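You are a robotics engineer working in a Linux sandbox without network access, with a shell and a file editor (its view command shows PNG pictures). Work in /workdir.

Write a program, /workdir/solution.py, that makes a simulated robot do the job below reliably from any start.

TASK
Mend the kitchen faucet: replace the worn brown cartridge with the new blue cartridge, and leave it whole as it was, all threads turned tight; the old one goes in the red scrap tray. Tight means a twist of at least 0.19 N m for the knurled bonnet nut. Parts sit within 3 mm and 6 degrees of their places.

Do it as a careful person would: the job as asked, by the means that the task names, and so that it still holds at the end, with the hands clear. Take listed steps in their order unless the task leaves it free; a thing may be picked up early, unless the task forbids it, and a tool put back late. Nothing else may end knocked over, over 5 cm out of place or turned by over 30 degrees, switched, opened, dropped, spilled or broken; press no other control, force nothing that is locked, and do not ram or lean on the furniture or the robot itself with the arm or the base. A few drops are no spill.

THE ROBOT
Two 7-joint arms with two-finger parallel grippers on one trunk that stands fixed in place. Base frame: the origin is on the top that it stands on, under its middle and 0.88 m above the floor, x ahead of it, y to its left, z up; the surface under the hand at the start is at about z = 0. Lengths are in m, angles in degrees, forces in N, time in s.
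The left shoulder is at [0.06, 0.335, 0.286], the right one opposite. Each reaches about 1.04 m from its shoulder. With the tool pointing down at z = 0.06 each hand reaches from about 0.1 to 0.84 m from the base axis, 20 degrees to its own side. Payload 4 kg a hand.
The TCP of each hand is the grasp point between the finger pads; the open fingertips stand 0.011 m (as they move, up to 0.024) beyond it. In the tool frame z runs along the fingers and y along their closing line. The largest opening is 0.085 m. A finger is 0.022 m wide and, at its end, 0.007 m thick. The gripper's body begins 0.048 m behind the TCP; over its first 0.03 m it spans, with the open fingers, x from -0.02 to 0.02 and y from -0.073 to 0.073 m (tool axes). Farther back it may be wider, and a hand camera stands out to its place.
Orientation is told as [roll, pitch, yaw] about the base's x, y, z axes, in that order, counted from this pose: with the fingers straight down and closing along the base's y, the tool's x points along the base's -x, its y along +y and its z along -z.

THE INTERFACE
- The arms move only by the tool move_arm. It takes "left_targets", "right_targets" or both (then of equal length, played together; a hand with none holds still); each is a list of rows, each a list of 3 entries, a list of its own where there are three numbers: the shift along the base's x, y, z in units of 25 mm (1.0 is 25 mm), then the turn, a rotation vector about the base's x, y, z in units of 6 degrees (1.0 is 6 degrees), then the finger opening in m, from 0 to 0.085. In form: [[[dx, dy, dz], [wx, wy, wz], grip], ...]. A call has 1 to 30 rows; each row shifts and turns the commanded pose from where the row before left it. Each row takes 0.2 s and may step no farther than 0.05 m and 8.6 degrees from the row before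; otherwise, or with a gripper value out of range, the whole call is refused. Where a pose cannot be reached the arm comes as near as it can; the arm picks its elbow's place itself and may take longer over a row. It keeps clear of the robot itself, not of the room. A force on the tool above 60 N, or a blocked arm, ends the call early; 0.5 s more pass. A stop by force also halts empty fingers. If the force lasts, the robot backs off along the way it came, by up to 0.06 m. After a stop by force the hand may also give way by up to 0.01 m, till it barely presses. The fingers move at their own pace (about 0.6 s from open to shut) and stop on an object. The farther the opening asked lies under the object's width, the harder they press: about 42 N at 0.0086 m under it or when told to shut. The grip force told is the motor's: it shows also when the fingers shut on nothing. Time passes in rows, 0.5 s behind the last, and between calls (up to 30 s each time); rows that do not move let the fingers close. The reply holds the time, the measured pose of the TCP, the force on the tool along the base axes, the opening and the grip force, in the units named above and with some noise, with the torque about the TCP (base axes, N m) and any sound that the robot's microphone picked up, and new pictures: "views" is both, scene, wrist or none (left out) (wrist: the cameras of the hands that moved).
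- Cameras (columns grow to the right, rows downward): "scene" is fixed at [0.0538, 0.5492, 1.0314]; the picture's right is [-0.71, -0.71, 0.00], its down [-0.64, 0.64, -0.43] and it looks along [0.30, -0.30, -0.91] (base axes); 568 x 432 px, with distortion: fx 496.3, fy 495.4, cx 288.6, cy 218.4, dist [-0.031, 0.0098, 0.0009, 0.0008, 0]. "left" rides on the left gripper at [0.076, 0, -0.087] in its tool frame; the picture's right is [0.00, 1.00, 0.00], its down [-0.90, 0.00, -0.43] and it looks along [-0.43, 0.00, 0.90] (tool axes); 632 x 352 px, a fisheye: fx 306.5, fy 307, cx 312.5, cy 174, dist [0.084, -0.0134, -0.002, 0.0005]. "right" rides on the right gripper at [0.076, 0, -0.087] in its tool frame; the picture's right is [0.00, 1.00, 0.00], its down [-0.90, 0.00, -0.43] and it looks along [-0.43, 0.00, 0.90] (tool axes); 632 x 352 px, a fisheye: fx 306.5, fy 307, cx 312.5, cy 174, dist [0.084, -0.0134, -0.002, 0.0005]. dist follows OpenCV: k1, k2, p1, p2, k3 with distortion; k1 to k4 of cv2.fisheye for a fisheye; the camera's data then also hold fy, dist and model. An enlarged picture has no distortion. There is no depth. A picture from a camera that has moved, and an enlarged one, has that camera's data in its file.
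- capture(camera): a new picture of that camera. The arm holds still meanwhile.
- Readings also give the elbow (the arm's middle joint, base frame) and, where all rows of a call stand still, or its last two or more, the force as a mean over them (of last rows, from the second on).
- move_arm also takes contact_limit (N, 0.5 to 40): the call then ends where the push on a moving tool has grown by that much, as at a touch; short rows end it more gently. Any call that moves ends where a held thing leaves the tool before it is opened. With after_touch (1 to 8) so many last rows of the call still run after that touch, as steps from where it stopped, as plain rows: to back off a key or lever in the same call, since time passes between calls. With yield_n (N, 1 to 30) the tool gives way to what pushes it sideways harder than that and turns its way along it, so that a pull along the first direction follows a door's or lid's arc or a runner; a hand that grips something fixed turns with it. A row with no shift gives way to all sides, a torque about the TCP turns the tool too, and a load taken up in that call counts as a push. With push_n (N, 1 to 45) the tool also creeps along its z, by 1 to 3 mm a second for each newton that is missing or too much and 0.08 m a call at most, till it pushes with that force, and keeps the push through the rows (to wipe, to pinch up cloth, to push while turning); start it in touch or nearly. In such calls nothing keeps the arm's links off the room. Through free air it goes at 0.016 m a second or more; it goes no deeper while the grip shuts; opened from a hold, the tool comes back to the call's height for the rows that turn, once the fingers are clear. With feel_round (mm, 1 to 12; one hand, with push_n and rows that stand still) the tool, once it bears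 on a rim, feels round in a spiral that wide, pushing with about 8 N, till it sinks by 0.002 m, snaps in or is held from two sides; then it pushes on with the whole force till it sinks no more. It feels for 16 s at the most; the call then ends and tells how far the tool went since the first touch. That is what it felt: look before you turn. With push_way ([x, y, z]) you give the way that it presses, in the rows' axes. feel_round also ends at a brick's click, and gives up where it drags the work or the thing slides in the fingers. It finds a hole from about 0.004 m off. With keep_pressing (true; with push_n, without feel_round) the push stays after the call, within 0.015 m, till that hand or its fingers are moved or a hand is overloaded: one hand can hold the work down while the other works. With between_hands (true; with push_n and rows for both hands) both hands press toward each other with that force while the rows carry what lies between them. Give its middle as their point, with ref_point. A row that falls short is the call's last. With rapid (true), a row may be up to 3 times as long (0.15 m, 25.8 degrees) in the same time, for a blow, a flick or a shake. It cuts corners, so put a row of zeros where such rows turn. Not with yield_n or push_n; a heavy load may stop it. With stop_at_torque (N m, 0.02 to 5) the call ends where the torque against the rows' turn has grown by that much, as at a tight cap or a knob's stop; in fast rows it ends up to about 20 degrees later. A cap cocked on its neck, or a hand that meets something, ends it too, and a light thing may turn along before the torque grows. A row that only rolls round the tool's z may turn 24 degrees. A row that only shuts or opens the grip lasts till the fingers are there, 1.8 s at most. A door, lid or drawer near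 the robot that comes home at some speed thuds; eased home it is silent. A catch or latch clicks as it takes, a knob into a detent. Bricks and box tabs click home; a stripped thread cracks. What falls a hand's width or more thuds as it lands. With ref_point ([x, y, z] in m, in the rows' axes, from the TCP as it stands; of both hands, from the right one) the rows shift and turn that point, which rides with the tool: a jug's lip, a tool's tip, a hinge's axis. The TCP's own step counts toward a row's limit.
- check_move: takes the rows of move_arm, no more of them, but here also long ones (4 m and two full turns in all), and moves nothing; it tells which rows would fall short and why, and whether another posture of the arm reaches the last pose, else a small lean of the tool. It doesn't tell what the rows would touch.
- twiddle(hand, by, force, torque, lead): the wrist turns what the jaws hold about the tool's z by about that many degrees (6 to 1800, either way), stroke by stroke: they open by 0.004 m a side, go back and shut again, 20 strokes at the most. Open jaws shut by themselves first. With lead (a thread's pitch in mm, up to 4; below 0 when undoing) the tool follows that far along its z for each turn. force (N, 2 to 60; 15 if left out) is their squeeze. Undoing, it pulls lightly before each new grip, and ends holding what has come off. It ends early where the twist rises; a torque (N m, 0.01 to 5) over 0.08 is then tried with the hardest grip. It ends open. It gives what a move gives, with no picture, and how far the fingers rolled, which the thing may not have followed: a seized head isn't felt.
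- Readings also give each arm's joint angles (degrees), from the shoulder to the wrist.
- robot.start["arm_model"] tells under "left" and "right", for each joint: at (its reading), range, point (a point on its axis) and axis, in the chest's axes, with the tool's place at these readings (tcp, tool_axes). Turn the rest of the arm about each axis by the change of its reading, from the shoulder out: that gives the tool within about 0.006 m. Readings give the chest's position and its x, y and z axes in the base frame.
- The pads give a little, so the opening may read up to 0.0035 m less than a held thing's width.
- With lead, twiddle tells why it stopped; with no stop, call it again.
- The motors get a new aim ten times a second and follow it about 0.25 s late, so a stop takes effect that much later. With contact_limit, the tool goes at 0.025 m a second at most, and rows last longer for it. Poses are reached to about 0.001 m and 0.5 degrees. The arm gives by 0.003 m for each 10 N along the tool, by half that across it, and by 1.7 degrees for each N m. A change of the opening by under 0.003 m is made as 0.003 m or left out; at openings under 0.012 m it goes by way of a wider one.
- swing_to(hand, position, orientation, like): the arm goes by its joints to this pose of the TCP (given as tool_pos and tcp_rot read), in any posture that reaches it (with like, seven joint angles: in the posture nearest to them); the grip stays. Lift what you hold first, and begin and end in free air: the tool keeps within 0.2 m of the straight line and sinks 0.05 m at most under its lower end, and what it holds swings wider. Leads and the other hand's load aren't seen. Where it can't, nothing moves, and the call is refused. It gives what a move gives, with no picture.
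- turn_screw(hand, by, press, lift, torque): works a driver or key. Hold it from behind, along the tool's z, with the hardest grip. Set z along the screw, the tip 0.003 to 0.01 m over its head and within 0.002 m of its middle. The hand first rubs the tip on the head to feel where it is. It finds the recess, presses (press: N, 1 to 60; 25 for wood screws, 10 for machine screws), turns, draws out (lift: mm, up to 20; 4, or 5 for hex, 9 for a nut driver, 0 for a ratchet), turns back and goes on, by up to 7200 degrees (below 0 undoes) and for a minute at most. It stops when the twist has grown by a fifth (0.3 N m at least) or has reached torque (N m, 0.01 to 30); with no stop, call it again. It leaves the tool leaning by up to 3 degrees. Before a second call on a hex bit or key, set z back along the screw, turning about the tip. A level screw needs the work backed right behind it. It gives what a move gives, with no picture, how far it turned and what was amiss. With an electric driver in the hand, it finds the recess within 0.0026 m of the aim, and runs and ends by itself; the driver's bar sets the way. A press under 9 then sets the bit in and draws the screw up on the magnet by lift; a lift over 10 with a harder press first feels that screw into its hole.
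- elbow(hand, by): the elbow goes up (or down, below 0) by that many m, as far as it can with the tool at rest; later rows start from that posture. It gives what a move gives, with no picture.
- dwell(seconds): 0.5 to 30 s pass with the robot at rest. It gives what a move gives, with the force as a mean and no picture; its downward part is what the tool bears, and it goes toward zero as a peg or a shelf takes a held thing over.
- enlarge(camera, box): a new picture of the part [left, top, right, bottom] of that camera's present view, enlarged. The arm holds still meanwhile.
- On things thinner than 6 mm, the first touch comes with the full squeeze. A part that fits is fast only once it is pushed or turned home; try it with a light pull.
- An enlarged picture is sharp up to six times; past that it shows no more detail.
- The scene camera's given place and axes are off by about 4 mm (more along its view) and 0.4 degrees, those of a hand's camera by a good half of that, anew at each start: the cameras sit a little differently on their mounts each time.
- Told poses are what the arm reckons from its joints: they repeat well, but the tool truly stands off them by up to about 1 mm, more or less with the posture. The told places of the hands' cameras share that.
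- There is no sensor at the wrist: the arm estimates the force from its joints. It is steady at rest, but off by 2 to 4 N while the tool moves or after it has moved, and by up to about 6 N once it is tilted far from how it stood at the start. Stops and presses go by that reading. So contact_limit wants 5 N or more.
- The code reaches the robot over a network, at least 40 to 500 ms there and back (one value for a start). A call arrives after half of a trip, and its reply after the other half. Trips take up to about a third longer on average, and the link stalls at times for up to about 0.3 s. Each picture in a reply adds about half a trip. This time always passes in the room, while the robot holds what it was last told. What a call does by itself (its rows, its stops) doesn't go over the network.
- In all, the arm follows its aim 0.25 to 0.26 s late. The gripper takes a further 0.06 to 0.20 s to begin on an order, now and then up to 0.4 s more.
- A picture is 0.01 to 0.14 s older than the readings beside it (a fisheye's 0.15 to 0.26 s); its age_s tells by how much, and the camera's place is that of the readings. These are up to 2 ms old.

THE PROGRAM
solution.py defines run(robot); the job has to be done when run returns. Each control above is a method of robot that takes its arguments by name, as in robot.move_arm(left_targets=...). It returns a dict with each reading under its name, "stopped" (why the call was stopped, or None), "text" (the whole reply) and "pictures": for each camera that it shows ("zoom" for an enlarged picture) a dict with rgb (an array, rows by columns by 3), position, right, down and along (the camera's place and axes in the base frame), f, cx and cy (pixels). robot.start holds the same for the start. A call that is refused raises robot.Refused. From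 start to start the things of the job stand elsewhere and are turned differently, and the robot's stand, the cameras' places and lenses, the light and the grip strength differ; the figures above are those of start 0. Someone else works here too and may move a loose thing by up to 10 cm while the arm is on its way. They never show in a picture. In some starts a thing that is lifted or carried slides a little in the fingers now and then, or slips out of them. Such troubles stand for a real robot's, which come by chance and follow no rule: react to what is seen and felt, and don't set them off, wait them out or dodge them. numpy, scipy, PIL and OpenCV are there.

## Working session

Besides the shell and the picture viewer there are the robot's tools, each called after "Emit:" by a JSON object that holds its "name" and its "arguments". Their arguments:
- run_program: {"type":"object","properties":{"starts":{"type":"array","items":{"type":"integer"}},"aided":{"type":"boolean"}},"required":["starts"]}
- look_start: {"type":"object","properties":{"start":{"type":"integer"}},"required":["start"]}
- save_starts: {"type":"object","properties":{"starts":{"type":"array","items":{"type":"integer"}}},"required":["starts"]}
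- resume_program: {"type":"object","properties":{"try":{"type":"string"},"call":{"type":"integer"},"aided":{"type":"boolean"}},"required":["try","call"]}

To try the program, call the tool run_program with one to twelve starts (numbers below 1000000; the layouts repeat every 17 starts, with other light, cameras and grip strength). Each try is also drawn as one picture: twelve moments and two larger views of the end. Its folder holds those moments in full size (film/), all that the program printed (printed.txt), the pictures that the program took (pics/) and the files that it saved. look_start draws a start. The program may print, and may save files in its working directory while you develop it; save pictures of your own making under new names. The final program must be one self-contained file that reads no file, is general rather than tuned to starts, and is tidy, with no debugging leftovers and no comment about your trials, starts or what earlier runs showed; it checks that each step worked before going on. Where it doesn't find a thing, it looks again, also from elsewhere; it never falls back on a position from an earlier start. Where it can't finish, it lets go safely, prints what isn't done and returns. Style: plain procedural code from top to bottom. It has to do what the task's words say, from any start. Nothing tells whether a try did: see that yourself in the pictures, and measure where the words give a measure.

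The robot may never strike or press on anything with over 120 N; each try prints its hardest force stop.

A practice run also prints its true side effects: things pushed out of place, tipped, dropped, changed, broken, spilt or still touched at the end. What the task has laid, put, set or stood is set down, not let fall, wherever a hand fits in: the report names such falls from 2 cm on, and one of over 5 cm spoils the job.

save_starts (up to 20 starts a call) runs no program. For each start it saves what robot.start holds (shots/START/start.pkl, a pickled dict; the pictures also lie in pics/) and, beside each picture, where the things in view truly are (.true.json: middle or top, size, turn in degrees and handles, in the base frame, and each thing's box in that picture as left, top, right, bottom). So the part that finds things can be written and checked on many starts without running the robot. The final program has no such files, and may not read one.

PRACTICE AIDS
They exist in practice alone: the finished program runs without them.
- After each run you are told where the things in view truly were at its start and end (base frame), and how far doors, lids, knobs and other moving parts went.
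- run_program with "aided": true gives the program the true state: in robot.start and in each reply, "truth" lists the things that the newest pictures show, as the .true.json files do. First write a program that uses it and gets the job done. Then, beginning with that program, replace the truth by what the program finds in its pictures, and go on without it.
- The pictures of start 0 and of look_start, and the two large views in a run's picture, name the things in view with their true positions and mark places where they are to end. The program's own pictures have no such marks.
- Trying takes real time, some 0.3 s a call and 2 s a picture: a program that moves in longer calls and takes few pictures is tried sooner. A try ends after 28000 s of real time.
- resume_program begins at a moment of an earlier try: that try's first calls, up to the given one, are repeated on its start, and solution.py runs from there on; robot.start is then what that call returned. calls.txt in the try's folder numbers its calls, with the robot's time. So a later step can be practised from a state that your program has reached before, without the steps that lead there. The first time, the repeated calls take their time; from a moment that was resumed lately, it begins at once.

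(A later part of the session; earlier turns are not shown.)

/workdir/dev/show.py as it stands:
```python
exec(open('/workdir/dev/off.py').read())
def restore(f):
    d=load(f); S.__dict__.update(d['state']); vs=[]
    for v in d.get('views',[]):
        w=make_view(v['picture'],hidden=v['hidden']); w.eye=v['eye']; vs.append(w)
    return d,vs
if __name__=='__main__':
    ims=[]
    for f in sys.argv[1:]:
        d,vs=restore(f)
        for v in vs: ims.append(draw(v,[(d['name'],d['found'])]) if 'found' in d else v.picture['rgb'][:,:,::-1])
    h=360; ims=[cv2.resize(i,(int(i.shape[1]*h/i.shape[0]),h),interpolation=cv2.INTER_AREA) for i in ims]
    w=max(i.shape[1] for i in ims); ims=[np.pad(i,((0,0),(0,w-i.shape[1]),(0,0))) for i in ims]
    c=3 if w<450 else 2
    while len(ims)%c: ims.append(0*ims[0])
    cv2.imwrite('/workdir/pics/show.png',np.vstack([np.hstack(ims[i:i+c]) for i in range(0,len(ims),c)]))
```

View /workdir/runs/018_start106/film.png

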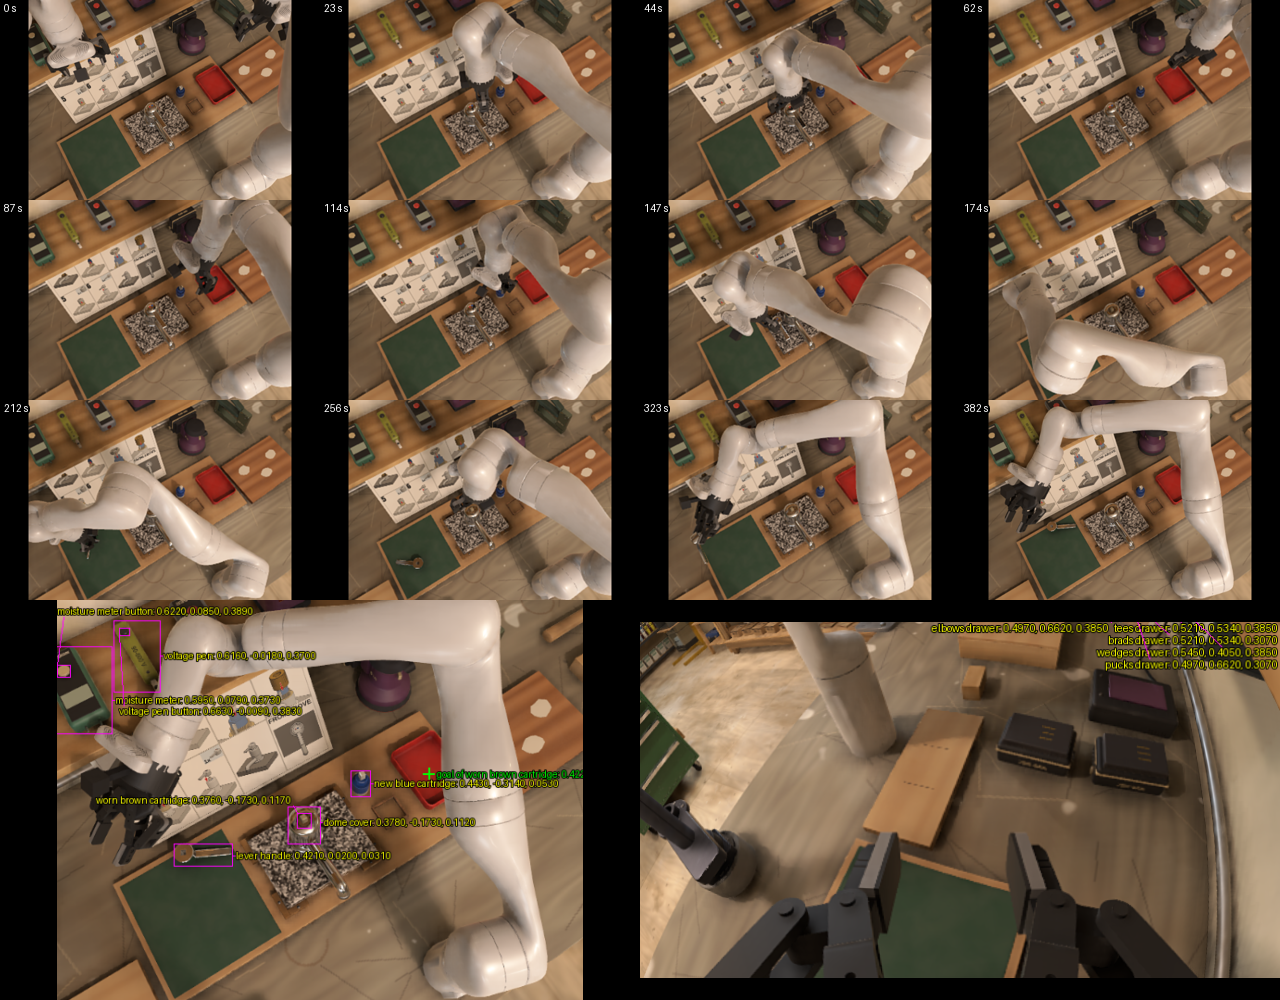

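```bash
cd /workdir && ls runs/018_start104/*.pkl | xargs -n1 basename | tr '\n' ' '; grep -E "identified|dump|DROP|plan|inspect" runs/018_start102/log.txt | sed -E 's/ +/ /g' | awk '/DROP/{p=1} p' | grep -v inspect | paste -sd' ' | sed -E 's/ [0-9]+ [0-9.]+ dump ([0-9]+) [a-z_]+/ #\1\n/g' | cut -c1-330; python3 dev/show.py runs/018_start104/d009* runs/018_start102/d006* runs/018_start102/d011*
```

```text
d001_survey.pkl d002_ident_new.pkl d003_ident_dome.pkl d004_survey.pkl d005_ident_dome.pkl d006_ident_dome.pkl d007_ident_dome.pkl d008_ident_dome.pkl d009_ident_dome.pkl d010_ident_dome.pkl d011_survey.pkl d012_ident_dome.pkl d013_ident_dome.pkl d014_ident_dome.pkl d015_ident_dome.pkl d016_ident_dome.pkl d017_ident_dome.pkl d018_survey.pkl d019_ident_dome.pkl d020_ident_dome.pkl d021_ident_dome.pkl d022_ident_dome.pkl d023_ident_dome.pkl  169 379.4 DROP old [ -2.7 -89.2 81. ] y-0.4 t0.6  177 398.8 identified old 0.28 [ 20.4 -101.2 72. ] y-21.9 t109.1 8s  #3
  #4
  200 460.9 identified old 0.24 [ 85.1 181.2 35.6] y7.6 t89.0 7s  #5
  207 489.3 identified old 0.58 [ 69.5 -80.7 32.5] y19.2 t91.3 7s  #6
  216 521.5 identified old 0.30 [116.6 236.4 44.6] y38.4 t93.7 7s  #7
  224 556.6 identified old 0.24 [131. -33.7 44.8] y98.2 t108.6 7s  #8
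  231 584.7 identified old 0.27 [ 2.4 -2.5 84.4] y-16.2 t13.4 7s  #9
  231 584.7 plan 0.1s ('hand', '[ 87.8 -79.1 47.7] y5.2 t1.3', 'w', 35, 53, ('tilt 90', 'gap 0.0', True))  257 652.6 identified old 0.58 [ -39.1 -283.4 36.7] y-6.9 t91.3 8s  #10
  #11
  283 726.4 identified old 0.44 [ -0.6 -282.8 35.7] y-172.2 t89.5 8s  #12
  289 751.9 identified old 0.24 [ 86. 173.7 34. ] y80.7 t87.0 8s  #13
  296 780.2 identified old 0.29 [117. 238. 45.2] y3.4 t95.9 8s  #14
  303 809.3 identified old 0.27 [ 55.7 -274.8 53.3] y-108.8 t101.7 8s  #15
  310 839.0 identified old 0.24 [132.6 35.6 48.4] y-34.4 t103.5 8s  #16
  318 869.4 identified old 0.27 [ 2.5 -2.5 84.3] y-13.4 t13.6 7s  #17
  322 884.0 plan 0.2s ('hand', '[-111.2 -141.4 80.8] y-14.3 t15.2', 'w', 24, 42, ('tilt 0', 'gap 0.0', True))  338 914.4 plan 0.3s ('hand', '[ 55. -166.1 81.4] y-14.9 t0.4', 'w', 24, 42, None)  356 950.8 identified new 0.00 [ 54.2 -67.8 58.2] y133.4 t80.3 8s  #18
  #19
  385 1029.0 identified new 0.70 [ 41.6 -142. 14.8] y-22.1 t0.3 9s  #20
  385 1029.0 plan 0.3s ('hand', '[ 41.9 -142.1 81.3] y-7.1 t0.3', 'w', 24, 42, None)  405 1076.6 plan 0.2s ('hand', '[-49.7 164.8 42.5] y0.1 t0.0', 'w', 36.6, 54.6, None)  425 1113.5 plan 0.3s ('hand', '[ 24.7 165.2 50.8] y0.2 t0.2', 'w', 50, 68, None)  501 1295.3 plan 0.3s ('hand', '[ 55.2 240.5 52.1] y-0.2 t0.1', 'w', 56, 74, 
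```

View /workdir/pics/show.png

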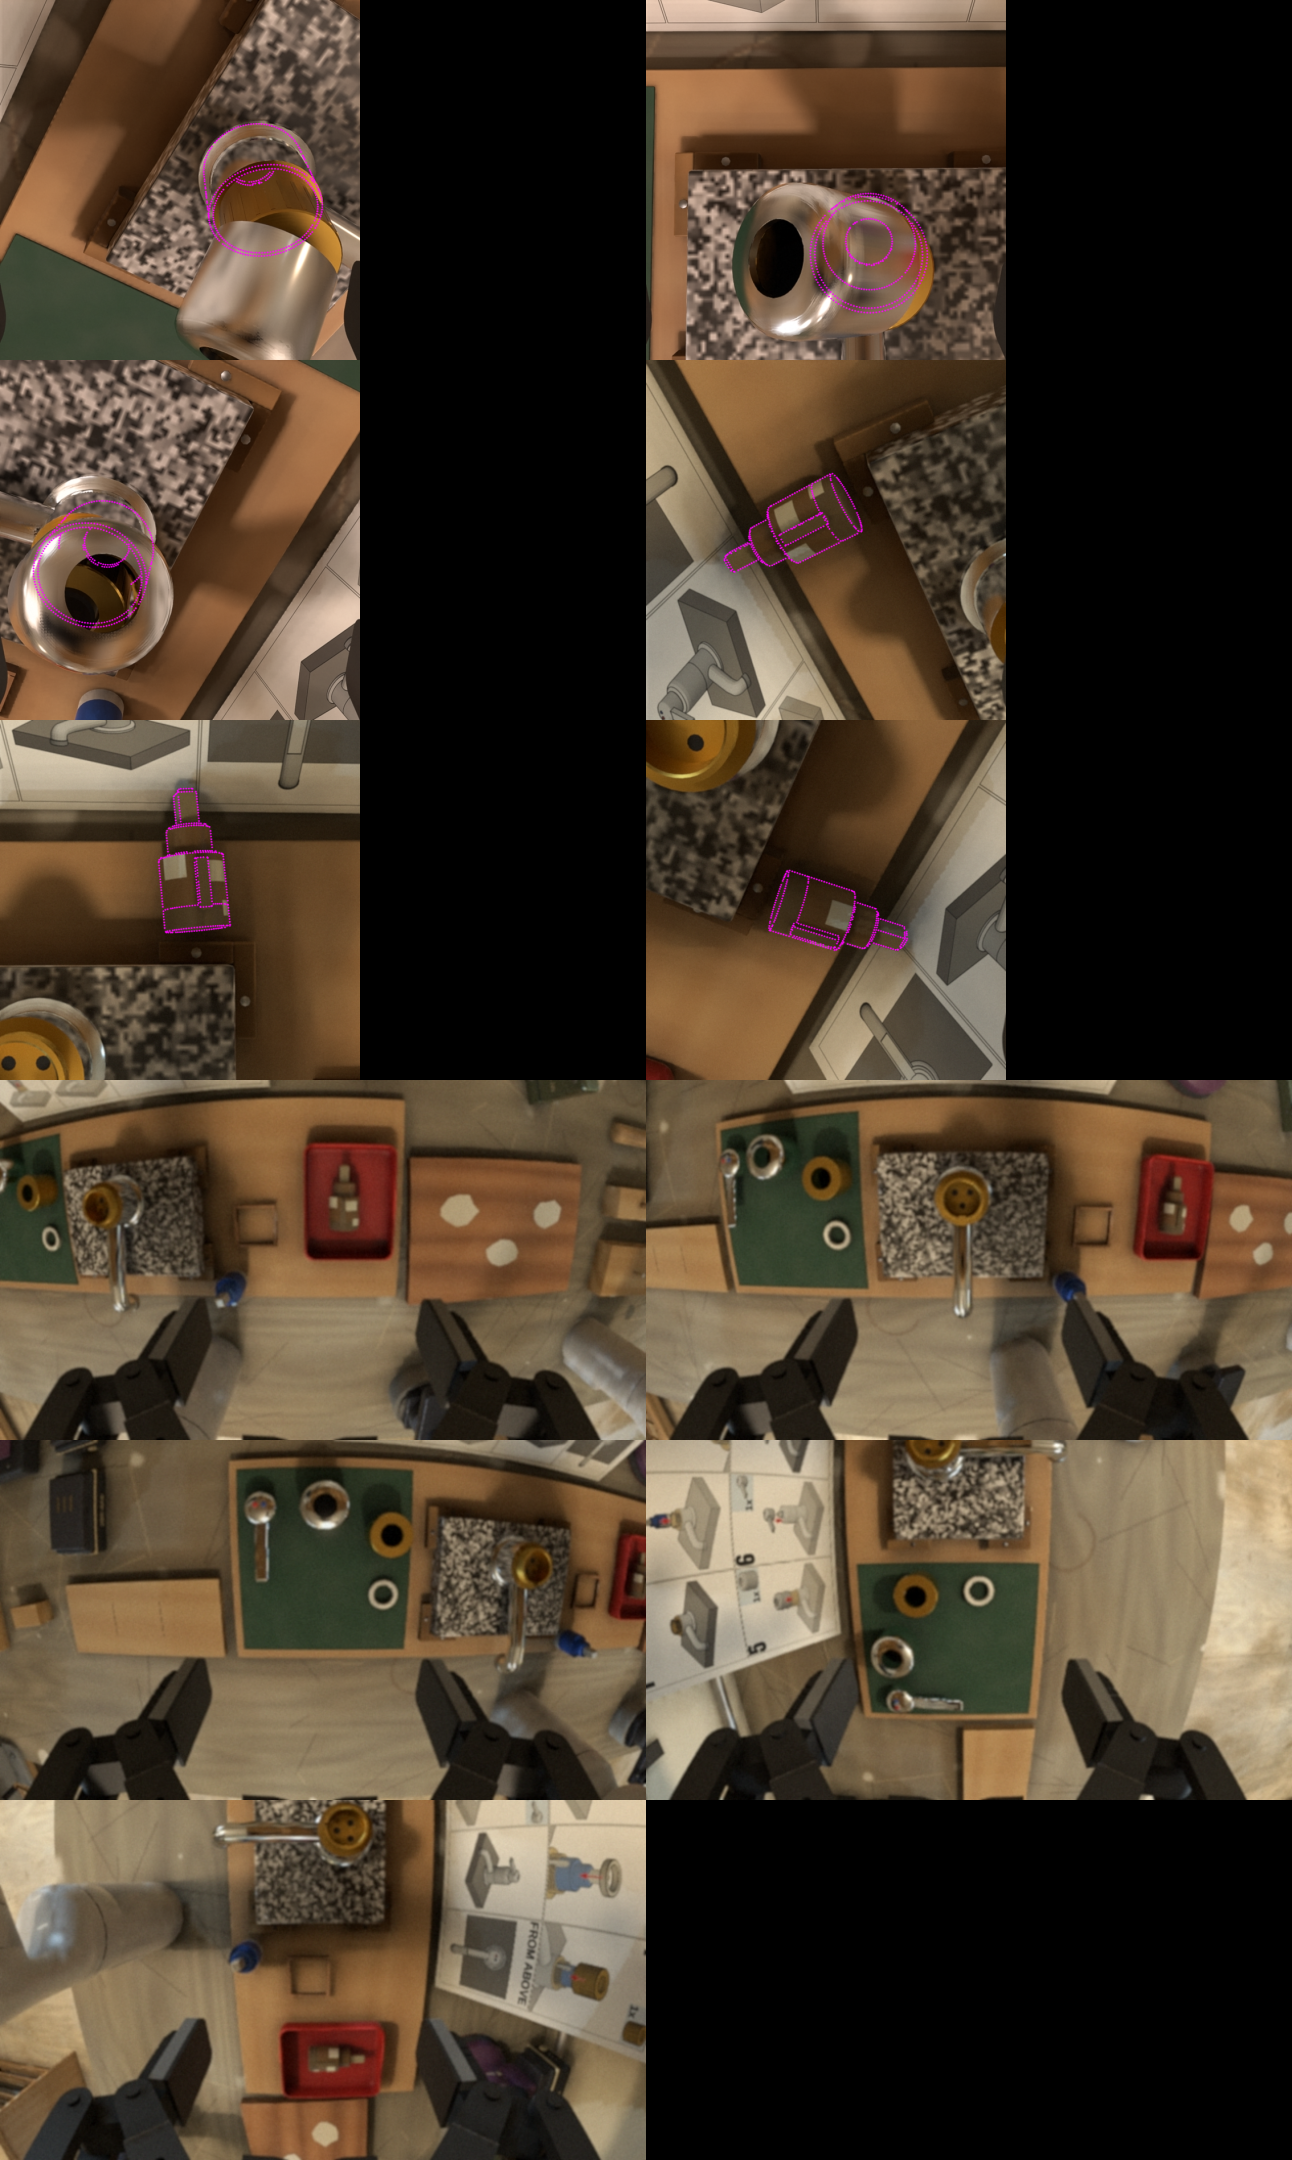

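```bash
cd /workdir && wc -l dev/src/*.py && cat dev/src/1_geo.py dev/src/2_shapes.py dev/src/3_see.py
```

```text
  168 dev/src/1_geo.py
  134 dev/src/2_shapes.py
  215 dev/src/3_see.py
  195 dev/src/4_arm.py
  283 dev/src/5_find.py
  179 dev/src/6_move.py
  241 dev/src/7_job.py
 1415 total
"""Replace the cartridge of a kitchen faucet.

The faucet is taken apart from the top, its parts are laid on the green mat, the worn cartridge is
set into the tray, and all is put together again round the new one. Parts are found by fitting
their outlines to the pictures of the hand's camera. One that has been moved or has slipped is
looked for, stood upright again and taken anew.

Lengths are in mm, angles in degrees, poses are 4 x 4 matrices in the robot's base frame. The bench
frame has its origin on the faucet's axis, x toward the wall and y toward the mat.
"""
from functools import lru_cache
from itertools import islice
from types import SimpleNamespace

import cv2
import numpy as np
from scipy.spatial.transform import Rotation

S = SimpleNamespace()
UP = np.array([0., 0., 1.])


class Mishap(Exception):
    """A step went wrong and may be tried anew."""


class Stuck(Exception):
    """The job cannot go on."""


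# ---------------------------------------------------------------- poses and solids

def pose(at=(0, 0, 0), yaw=0, pitch=0, roll=0):
    T = np.eye(4)
    T[:3, :3] = Rotation.from_euler('xyz', [roll, pitch, yaw], degrees=True).as_matrix()
    T[:3, 3] = at
    return T


def nudge(step):
    """The pose made of a shift and a rotation vector."""
    T = pose(step[:3])
    T[:3, :3] = Rotation.from_rotvec(step[3:], degrees=True).as_matrix()
    return T


def shifted(T, by):
    T = T.copy()
    T[:3, 3] += by
    return T


def inverse(T):
    return np.linalg.inv(T)


def apply(T, points):
    return np.asarray(points) @ T[:3, :3].T + T[:3, 3]


def norm(v):
    return np.sqrt(np.einsum('...i,...i', v, v))


def unit(v):
    return v / (norm(v)[..., None] + 1e-9)


def wrap(angle):
    return (angle + 180) % 360 - 180


def heading(v):
    return np.degrees(np.arctan2(v[1], v[0]))


def tilt(T):
    return angle_between(T[:3, 2], UP)


def angle_between(a, b):
    return np.degrees(np.arccos(np.clip(unit(a) @ unit(b), -1, 1)))


def swing(a, b):
    """The least turn that takes direction a to b, as a rotation vector."""
    return unit(np.cross(a, b) + [1e-7, 0, 0]) * angle_between(a, b)


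def turned(by):
    return nudge([0, 0, 0, *by])


def lattice(xs, ys, zs=0):
    return np.stack(np.meshgrid(xs, ys, zs, indexing='ij'), -1).astype(float)


def cylinder(radius, low, high, at=(0, 0), top=0., bottom=0., hollow=False):
    """An upright cylinder; top and bottom are the radii that its rims are rounded by."""
    T = pose((*at, (low + high) / 2))
    return SimpleNamespace(T=T, back=inverse(T), half=np.array([radius, radius, (high - low) / 2]),
                           round=True, top=top, bottom=bottom, hollow=hollow)


def box(xs, ys, zs, pitch=0, fillet=0., hollow=False):
    T = pose(np.mean([xs, ys, zs], axis=1), pitch=pitch)
    return SimpleNamespace(T=T, back=inverse(T), half=np.ptp([xs, ys, zs], axis=1) / 2,
                           round=False, top=fillet, bottom=fillet, hollow=hollow)


def distance(bodies, points):
    """Signed distance from points to the nearest of some (shape, pose) pairs."""
    nearest = np.full(points.shape[:-1], np.inf)
    for shape, T in bodies:
        gap, back = np.inf, inverse(T)
        for solid in shape:
            x, y, z = apply(solid.back @ back, points.reshape(-1, 3)).T
            fillet = np.where(z > 0, solid.top, solid.bottom)
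            sides = [np.hypot(x, y), abs(z)] if solid.round else [abs(x), abs(y), abs(z)]
            over = np.array(sides) - solid.half[-len(sides):, None] + fillet
            d = norm(np.maximum(over, 0).T) + np.minimum(over.max(0), 0) - fillet
            gap = np.maximum(gap, -d) if solid.hollow else np.minimum(gap, d)
        nearest = np.minimum(nearest, gap.reshape(nearest.shape))
    return nearest


def skin(shape):
    """Points spread over the outside of a shape."""
    points = []
    for solid in shape:
        if not solid.hollow:
            step = max(4, solid.half.min() / 2.5)
            grid = lattice(*[np.linspace(-1, 1, int(2 * h / step) + 2) for h in solid.half]).reshape(-1, 3)
            grid = grid[abs(grid).max(1) == 1]
            if solid.round:
                grid[:, :2] = unit(grid[:, :2]) * abs(grid[:, :2]).max(1, keepdims=True)
            points.append(apply(solid.T, grid * solid.half))
    return np.concatenate(points)


def wires(shape, step):
    """The curves that edges in a picture come from, as rows of point, tangent and rounding radius."""
    rows = []
    for solid in shape:
        curves = []
        if solid.round:
            radius, _, half = solid.half
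            angle = np.linspace(0, 2 * np.pi, int(2 * np.pi * radius / step) + 4, endpoint=False)
            out = np.stack([np.cos(angle), np.sin(angle), 0 * angle], 1)
            for side, fillet in ((1, solid.top), (-1, solid.bottom)):
                rim = out * (radius - fillet) + [0, 0, side * (half - fillet)]
                curves.append((rim, np.cross([0, 0, 1], out), fillet))
            heights = np.arange(solid.bottom - half + step / 2, half - solid.top, step)
            if not solid.hollow:
                curves.append((np.outer(heights, [0, 0, 1]), [0, 0, 1], radius))
        else:
            core = solid.half - solid.top
            for i, along in enumerate(np.eye(3)):
                line = np.outer(np.arange(step / 2 - core[i], core[i], step), along)
                for corner in ((0, 1, 1), (0, 1, -1), (0, -1, 1), (0, -1, -1)):
                    curves.append((line + np.roll(corner, i) * core, along, solid.top))
        for points, tangent, fillet in curves:
            tangents = np.broadcast_to(tangent, points.shape) @ solid.T[:3, :3].T
            for radius in {fillet, -fillet}:
                rows.append(np.c_[apply(solid.T, points), tangents, np.full(len(points), radius)])
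    return np.concatenate(rows)


# ---------------------------------------------------------------- what the things look like

def part(title, shape, seat, aside, bands, rests, flats=(), keyed=False):
    """A loose part, in a frame at the middle of its underside.

    `seat` is the height of that frame on the faucet, `aside` its place on the board. It can be gripped
    across `bands` (width, height), of which the first is the one to fit it by, and by `flats` (width,
    a frame whose y is the closing line). `rests` are those of its directions that may point up when
    it is not upright. A `keyed` part fits one way round only.
    """
    points = skin(shape)
    points = points[distance([(shape, np.eye(4))], points) < 2]
    return SimpleNamespace(title=title, shape=shape, skin=points, middle=UP * points[:, 2].mean(), seat=seat,
                           aside=aside, bands=bands, rests=np.array(rests), flats=flats, keyed=keyed,
                           wires={step: wires(shape, step) for step in (1.5, 4)})


CARTRIDGE = [cylinder(17.5, 0, 11.4), cylinder(17.5, 11.4, 38.6), cylinder(16.7, 30, 39.5), cylinder(12, 39.5, 54),
             cylinder(10.5, 50, 55.5), box((-5.1, 5.1), (-5.1, 5.1), (55.5, 74)),
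             box((-3.8, 3.8), (-3.8, 3.8), (70, 76)), box((-20.8, -17.3), (-3.1, 3.1), (10.2, 35.4))]
LEVER = [cylinder(19, 0, 25.4, top=3.6), box((-85.2, -16), (-7.5, 7.5), (22, 29.2), pitch=8.2, fillet=1.6),
         cylinder(2.9, 28.3, 28.4, at=(4, 5)), cylinder(2.9, 28.3, 28.4, at=(4, -5)),
         box((-5.2, 5.2), (-5.2, 5.2), (0, 17), hollow=True)]
DOME = [cylinder(28, 0, 49.3, top=8.5), cylinder(25.8, 0, 45.8, top=6, hollow=True),
        cylinder(13.4, 45.8, 49.3, hollow=True)]
NUT = [cylinder(25, 0, 41.2), cylinder(24.3, 30, 42), cylinder(22.2, 0, 37.6, hollow=True),
       cylinder(13.4, 37.6, 42, hollow=True)]
RING = [cylinder(18.3, 0, 8), cylinder(13.4, 0, 8, hollow=True)]
LEVER_ARM = pose((-42, 0, 24.4), pitch=8.2)
LYING, HEAD_DOWN = (-1, 0, 0), (0, 0, -1)
PARTS = {
    'lever': part('lever', LEVER, 137.2, (55, 315), [(38, 12), (38, 7), (38, 3)],
                  [(0.14, 1, 0), (0.14, -1, 0), (-0.1, 0, -1)],
                  [(7.2, LEVER_ARM @ pose(roll=90)), (15, LEVER_ARM)], keyed=True),
    'dome': part('dome cover', DOME, 87, (55, 240), [(56, 24), (56, 32), (56, 16)], [LYING, HEAD_DOWN]),
    'nut': part('bonnet nut', NUT, 90, (25, 165), [(50, 21), (50, 30), (50, 12)], [LYING, HEAD_DOWN]),
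    'ring': part('pressure ring', RING, 119, (-50, 165), [(36.6, 9.5), (36.6, 4)], [LYING]),
    **{name: part(title, CARTRIDGE, 79, (55, -165), [(24, 50), (35, 28), (35, 18)],
                  [LYING, (-1, 0, -0.33)], keyed=True)
       for name, title in (('old', 'worn cartridge'), ('new', 'new cartridge'))},
}
PITCH = 1.5

# What stands still, in the bench frame.
MAT = box((-130, 110), (130, 350), (0, 17))
FLOORS = [box((-500, 700), (-1200, 1200), (-200, 0)),               # bench top
          box((-140, 120), (-360, 360), (-50, 15)), MAT,            # job board
          box((-122, 62), (-112, 112), (0, 29)),                    # cleats
          box((-110, 50), (-100, 100), (0, 45)),                    # stone slab
          box((-143, -33), (377, 637), (-50, 16)),                  # panels beyond the board's ends
          box((-145, 63), (-655, -370), (-50, 19))]
FAUCET = [cylinder(33, 45, 50), cylinder(28, 45, 87), cylinder(21.5, 87, 101),
          box((-138, -22), (-11, 11), (58, 84), pitch=10), cylinder(11, 62, 85, at=(-127, 0))]
AROUND = [box((-61, -9), (-198, -146), (15, 24)),                   # jig
          box((240, 260), (-190, 240), (-40, 300), pitch=36),       # leaflet
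          box((140, 500), (-700, -270), (0, 145)),                  # tools behind the board
          box((5, 500), (540, 800), (0, 60)),                       # batteries
          box((165, 500), (-900, 900), (335, 365)),                 # shelf
          box((185, 500), (-900, 900), (365, 470))]                 # things on the shelf
TRAY = [box((-70, 70), (-55, 55), (0, 43)), box((-64, 64), (-49, 49), (19, 90), hollow=True)]
TRAY_FLOOR, TRAY_PLACE = 19, (-10, -290)
SPOTS = lattice(np.arange(-95, 76, 15), [-180, -165, -150, *np.arange(165, 316, 15)]).reshape(-1, 3)

# The robot, in the base frame.
SHOULDERS = {'left': np.array([60, 335, 286]), 'right': np.array([60, -335, 286])}
ROBOT = [cylinder(50, 0, 340, at=at[:2]) for at in SHOULDERS.values()] + [box((-400, -60), (-900, 900), (0, 900))]
SENSE = {'left': -1, 'right': 1}
UPPER_ARM, FOREARM, WRIST = 420.8, 314.4, 309.5


def reach(width):
    """How far the fingers' ends stand beyond the TCP."""
    return np.sqrt(57.15 ** 2 - (width / 2 - 5.1) ** 2) - 32.2


@lru_cache(None)
def gripper(width):
    """The shape of the fingers at an opening, and points on the whole hand and wrist."""
    half, end = width / 2, -reach(width)
    shape = [box((-20, 20), (-half - 31, half + 31), (46, 80))]
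    for side in (1, -1):
        shape += [box((-11, 11), (side * half, side * (half + 7.5)), (end, end + 40)),
                  box((-12, 12), (side * (half + 7.5), side * (half + 17)), (end + 15, end + 40)),
                  box((-20, 20), (side * max(half - 8, 0), side * (half + 31)), (end + 40, 46))]
    behind = [cylinder(42, 70, 145), cylinder(50, 145, 365), box((60, 100), (-21, 21), (77, 117), pitch=25.5),
              box((30, 84), (-48, 48), (142, 175))]
    return SimpleNamespace(shape=shape, skin=skin(shape + behind))


def floor_under(points):
    """The height of the surface under some points."""
    local, height = apply(inverse(S.bench), points), 0
    for solid in FLOORS:
        over = (abs(local - solid.T[:3, 3]) < solid.half)[..., :2].all(-1)
        height = np.maximum(height, over * (solid.T[2, 3] + solid.half[2]))
    return np.where(in_tray(points), TRAY_FLOOR, height)


def in_tray(points):
    return (abs(apply(inverse(S.tray), points)) < TRAY[1].half)[..., :2].all(-1)


def other_parts(name=None):
    return [(PARTS[other].shape, T) for other, T in S.where.items() if other != name and T is not None]


def things(but=None):
    """What may hide a part or stand in the hand's way on the board."""
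    return [(FAUCET, S.bench), (TRAY, S.tray), *other_parts(but)]


def room(but=None):
    return [(FLOORS + AROUND, S.bench), (ROBOT, np.eye(4)), *things(but)]


def seat(name):
    return S.bench @ pose(UP * PARTS[name].seat)


def centre(name, T):
    return apply(T, PARTS[name].middle)


def below(name, point):
    """About where a part comes down when it falls from a point."""
    if norm((point - S.bench[:3, 3])[:2]) < 25:
        return centre(name, seat(name))
    return np.r_[point[:2], floor_under(point) + 15]


def lowest(name, T):
    return apply(T, PARTS[name].skin)[:, 2].min()


# ---------------------------------------------------------------- outlines in pictures

FAINT = 0.015


def make_view(picture, mount=np.eye(4), hidden=()):
    """A picture with its camera's pose and its colour gradients; `hidden` are bodies that block it."""
    eye = np.eye(4)
    eye[:3] = np.transpose([picture['right'], picture['down'], picture['along'],
                            np.multiply(picture['position'], 1000)])
    shades = cv2.GaussianBlur(np.log(picture['rgb'].astype(np.float32) + 20), (0, 0), 1.0)
    slopes = [cv2.Sobel(shades, -1, i, 1 - i, scale=1 / 8) for i in (1, 0)]
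    return SimpleNamespace(picture=picture, shades=shades, slopes=slopes, eye=eye @ mount, hidden=hidden)


def project(view, points):
    picture = view.picture
    seen = (np.asarray(points) - view.eye[:3, 3]) @ view.eye[:3, :3]
    off_axis = norm(seen[..., :2]) + 1e-9
    angle = np.arctan2(off_axis, seen[..., 2])
    if picture.get('model') == 'fisheye':
        radius = angle * np.polyval([*picture['dist'][::-1], 1], np.minimum(angle, 1.4) ** 2)
    else:
        radius = np.tan(np.minimum(angle, 1.4))
        if picture.get('model') == 'radial':
            radius = radius * np.polyval([*picture['dist'][1::-1], 1], np.minimum(radius, 1) ** 2)
    focal = np.array([picture['f'], picture.get('fy', picture['f'])])
    return seen[..., :2] * (radius / off_axis)[..., None] * focal + [picture['cx'], picture['cy']]


def scale(view, point):
    """Pixels to the mm at a point."""
    return view.picture['f'] / norm(point - view.eye[:3, 3])


def within(view, pixels, margin=0):
    return ((pixels >= margin) & (pixels < np.subtract(view.picture['rgb'].shape[1::-1], 1 + margin))).all(-1)


def sample(image, pixels):
    """An image's values at a table of places."""
    return cv2.remap(image, pixels.astype(np.float32), None, cv2.INTER_LINEAR)


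def outline(name, T, view, step=1.5, others=()):
    """Points of a part that show as edges in a view, with their pixels and the edges' normals."""
    rows = PARTS[name].wires[step]
    points, tangents = apply(T, rows[:, :3]), rows[:, 3:6] @ T[:3, :3].T
    aside = np.cross(tangents, view.eye[:3, 3] - points)
    sine = np.minimum(abs(rows[:, 6:]) / norm(aside)[:, None], 1)
    points = points + unit(aside) * rows[:, 6:] * np.sqrt(1 - sine ** 2)
    points = points + np.cross(unit(aside), tangents) * abs(rows[:, 6:]) * sine
    bodies = [(PARTS[name].shape, T)]
    keep = (abs(distance(bodies, points)) < 0.25) & within(view, project(view, points), 3)
    points, tangents = points[keep], tangents[keep]
    rays = unit(view.eye[:3, 3] - points)
    for lengths in (np.arange(1, 6, 1.5), np.arange(7, 70, 2.5)):
        keep = distance(bodies, points[:, None] + rays[:, None] * lengths[:, None]).min(1) > -0.15
        points, tangents, rays = points[keep], tangents[keep], rays[keep]
    blockers = [*others, *view.hidden]
    if blockers:
        span = norm(view.eye[:3, 3] - points)[:, None, None] - 40
        steps = np.linspace(0.2, 1, 24)[:, None] ** 2
        keep = distance(blockers, points[:, None] + rays[:, None] * span * steps).min(1) > 0
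        points, tangents = points[keep], tangents[keep]
    cells = np.round(project(view, points) / (0.8 * step * scale(view, T[:3, 3])))
    keep = np.unique(cells, axis=0, return_index=True)[1]
    points, tangents = points[keep], tangents[keep]
    pixels = project(view, points)
    return points, pixels, unit(project(view, points + 0.1 * tangents) - pixels) @ [[0, 1], [-1, 0]]


def edges_near(view, pixels, normals, span):
    """Edges that cross each normal within `span` pixels: their offsets and their strengths, 0 to 1."""
    offsets = np.arange(-np.ceil(span) - 1, np.ceil(span) + 2)
    places = pixels[:, None] + normals[:, None] * offsets[:, None]
    gx, gy = (sample(slope, places) for slope in view.slopes)
    nx, ny = normals.T[:, :, None, None]
    across, along = norm(gx * nx + gy * ny), norm(gy * nx - gx * ny)
    before, here, after = across[:, :-2], across[:, 1:-1], across[:, 2:]
    peak = (here > before) & (here >= after)
    clear = np.maximum(here - 1.5 * along[:, 1:-1], 0)
    fraction = 0.5 * (after - before) / np.maximum(2 * here - before - after, 1e-6)
    return offsets[1:-1] + fraction * peak, peak * clear ** 2 / (clear ** 2 + FAINT ** 2)


def refine(name, T, views, spread, others=(), axes=np.eye(4), camera_spread=()):
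    """Move a part's pose till its outline lies on the pictures' edges.

    `spread` tells how far the pose may be off along and about the `axes`. With `camera_spread`,
    the way that the camera sits on the hand is fitted too, and put right.
    """
    spread = np.r_[spread, camera_spread] + 1e-6
    basis = [nudge(0.01 * axis) for axis in np.eye(6)]
    total = np.zeros(len(spread))
    for span in (3, 1.5, 0.8, 0.5):
        frame = shifted(axes, centre(name, T) - axes[:3, 3])
        slopes, offsets, strengths = [], [], []
        for view in views:
            points, pixels, normals = outline(name, T, view, others=others)
            if len(points):
                size = scale(view, T[:3, 3])
                moves = [frame @ step @ inverse(frame) for step in basis]
                moves += [view.eye @ inverse(step) @ inverse(view.eye) for step in basis]
                moved = np.array([project(view, apply(move, points)) for move in moves[:len(spread)]])
                slopes.append(((moved - pixels) * normals).sum(-1).T / (0.01 * size))
                offset, strength = edges_near(view, pixels, normals, 2 * span * size)
                offsets.append(offset / size)
                strengths.append(strength)
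        if not slopes:
            break
        step = np.zeros(len(spread))
        for width in np.linspace(0.8, 0.4, 5) * span:
            matrix, pull = np.diag(spread ** -2), -total * spread ** -2
            for slope, offset, strength in zip(slopes, offsets, strengths):
                weight = strength * np.exp(-0.5 * ((offset - (slope @ step)[:, None]) / width) ** 2)
                weight /= (weight.sum(1, keepdims=True) + 0.3) * (2 * span) ** 2
                matrix = matrix + (slope.T * weight.sum(1)) @ slope
                pull = pull + slope.T @ (weight * offset).sum(1)
            step = np.linalg.solve(matrix, pull)
        total += step
        T = frame @ nudge(step[:6]) @ inverse(frame) @ T
        if len(camera_spread):
            S.mount = S.mount @ nudge(step[6:])
            for view in views:
                view.eye = view.eye @ nudge(step[6:])
    return T


def support(name, T, views, others=()):
    """How well the pictures bear out the visible outline of a part, 0 to 1."""
    total, count = 0, 20
    for view in views:
        points, pixels, normals = outline(name, T, view, others=others)
        if len(points):
            width = max(0.5 * scale(view, T[:3, 3]), 0.8)
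            offset, strength = edges_near(view, pixels, normals, 2 * width)
            total += (strength * np.exp(-0.5 * (offset / width) ** 2)).max(1).sum()
            count += len(points)
    return total / count


def slide(name, guesses, shifts, views, others=()):
    """Each guessed pose, moved by that one of the shifts with which it roughly matches best; the best first."""
    fields = []
    for view in views:
        gx, gy = view.slopes
        xx, yy, xy = (gx * gx).sum(-1), (gy * gy).sum(-1), (gx * gy).sum(-1)
        directions = np.dstack([xx - yy, 2 * xy]) / (xx + yy + FAINT ** 2)[..., None]
        fields.append(cv2.GaussianBlur(directions, (0, 0), 1.8 * scale(view, guesses[0][:3, 3])))
    ranked = []
    for T in guesses:
        total, count = np.zeros(len(shifts)), 30
        for view, field in zip(views, fields):
            points, _, normals = outline(name, T, view, 4, others)
            if len(points):
                nx, ny = normals.T
                found = sample(field, project(view, points + shifts[:, None]))
                total += (found * np.transpose([nx * nx - ny * ny, 2 * nx * ny])).sum((1, 2))
                count += len(points)
        ranked.append((total.max() / count, shifted(T, shifts[total.argmax()])))
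    return [T for _, T in sorted(ranked, key=lambda entry: -entry[0])]


# ---------------------------------------------------------------- colours in pictures

def tint(view, colour):
    """Where a picture is red, green or blue, 0 to 1."""
    red, green, blue = np.moveaxis(view.shades, -1, 0)
    lead = {'red': red - green - 0.55, 'green': np.minimum(green - red, green - blue - 0.03), 'blue': blue - red - 0.1}
    return np.clip(lead[colour] / 0.1, 0, 1)


def spread_over(points, views, images):
    """What each view's image holds at a table of points."""
    return np.array([sample(image, project(view, points)) for view, image in zip(views, images)])


def patch(views, colour, frame, grid, half):
    """At each point of a 4 mm grid: how well a rectangle of that colour, with no more of it round, fits there."""
    plan = spread_over(apply(frame, grid), views, [tint(view, colour) for view in views]).max(0)
    sizes = [tuple(int(h / 4 + rim) * 2 + 1 for h in half[1::-1]) for rim in (0, 8)]
    inner, outer = (cv2.boxFilter(plan, -1, size, normalize=False) for size in sizes)
    return (2 * inner - outer) / np.prod(sizes[0])


def best_place(frames, grid, score):
    """The best score over a grid in each of some frames, and the pose at which it is reached."""
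    best = -np.inf, None
    for frame in frames:
        scores = score(frame)
        if scores.max() > best[0]:
            best = scores.max(), frame @ pose(grid.reshape(-1, 3)[scores.argmax()])
    return best


def spot_bench(views):
    """The bench frame by the green mat and the red tray, and how well they show, 0 to 1."""
    grid = lattice(np.arange(-100, 900, 4), np.arange(-1000, 1000, 4))[:, :, 0]

    def score(frame):
        return (0.7 * patch(views, 'green', frame, grid + [*MAT.T[:2, 3], 17], MAT.half)
                + 0.3 * patch(views, 'red', frame, grid + [*TRAY_PLACE, 33], TRAY[0].half))

    rough = best_place([pose(yaw=yaw) for yaw in range(-40, 41, 5)], grid, score)[1]
    return best_place([pose(yaw=heading(rough[:, 0]) + yaw) for yaw in range(-4, 5)], grid, score)


def spot_tray(views):
    """The tray's frame, and how well it shows, 0 to 1."""
    grid = lattice(np.arange(-260, 260, 4), np.arange(-260, 260, 4))[:, :, 0]
    return best_place([S.tray @ pose(yaw=yaw) for yaw in range(-90, 90, 5)], grid,
                      lambda frame: patch(views, 'red', frame, grid + UP * 40, TRAY[0].half))
```

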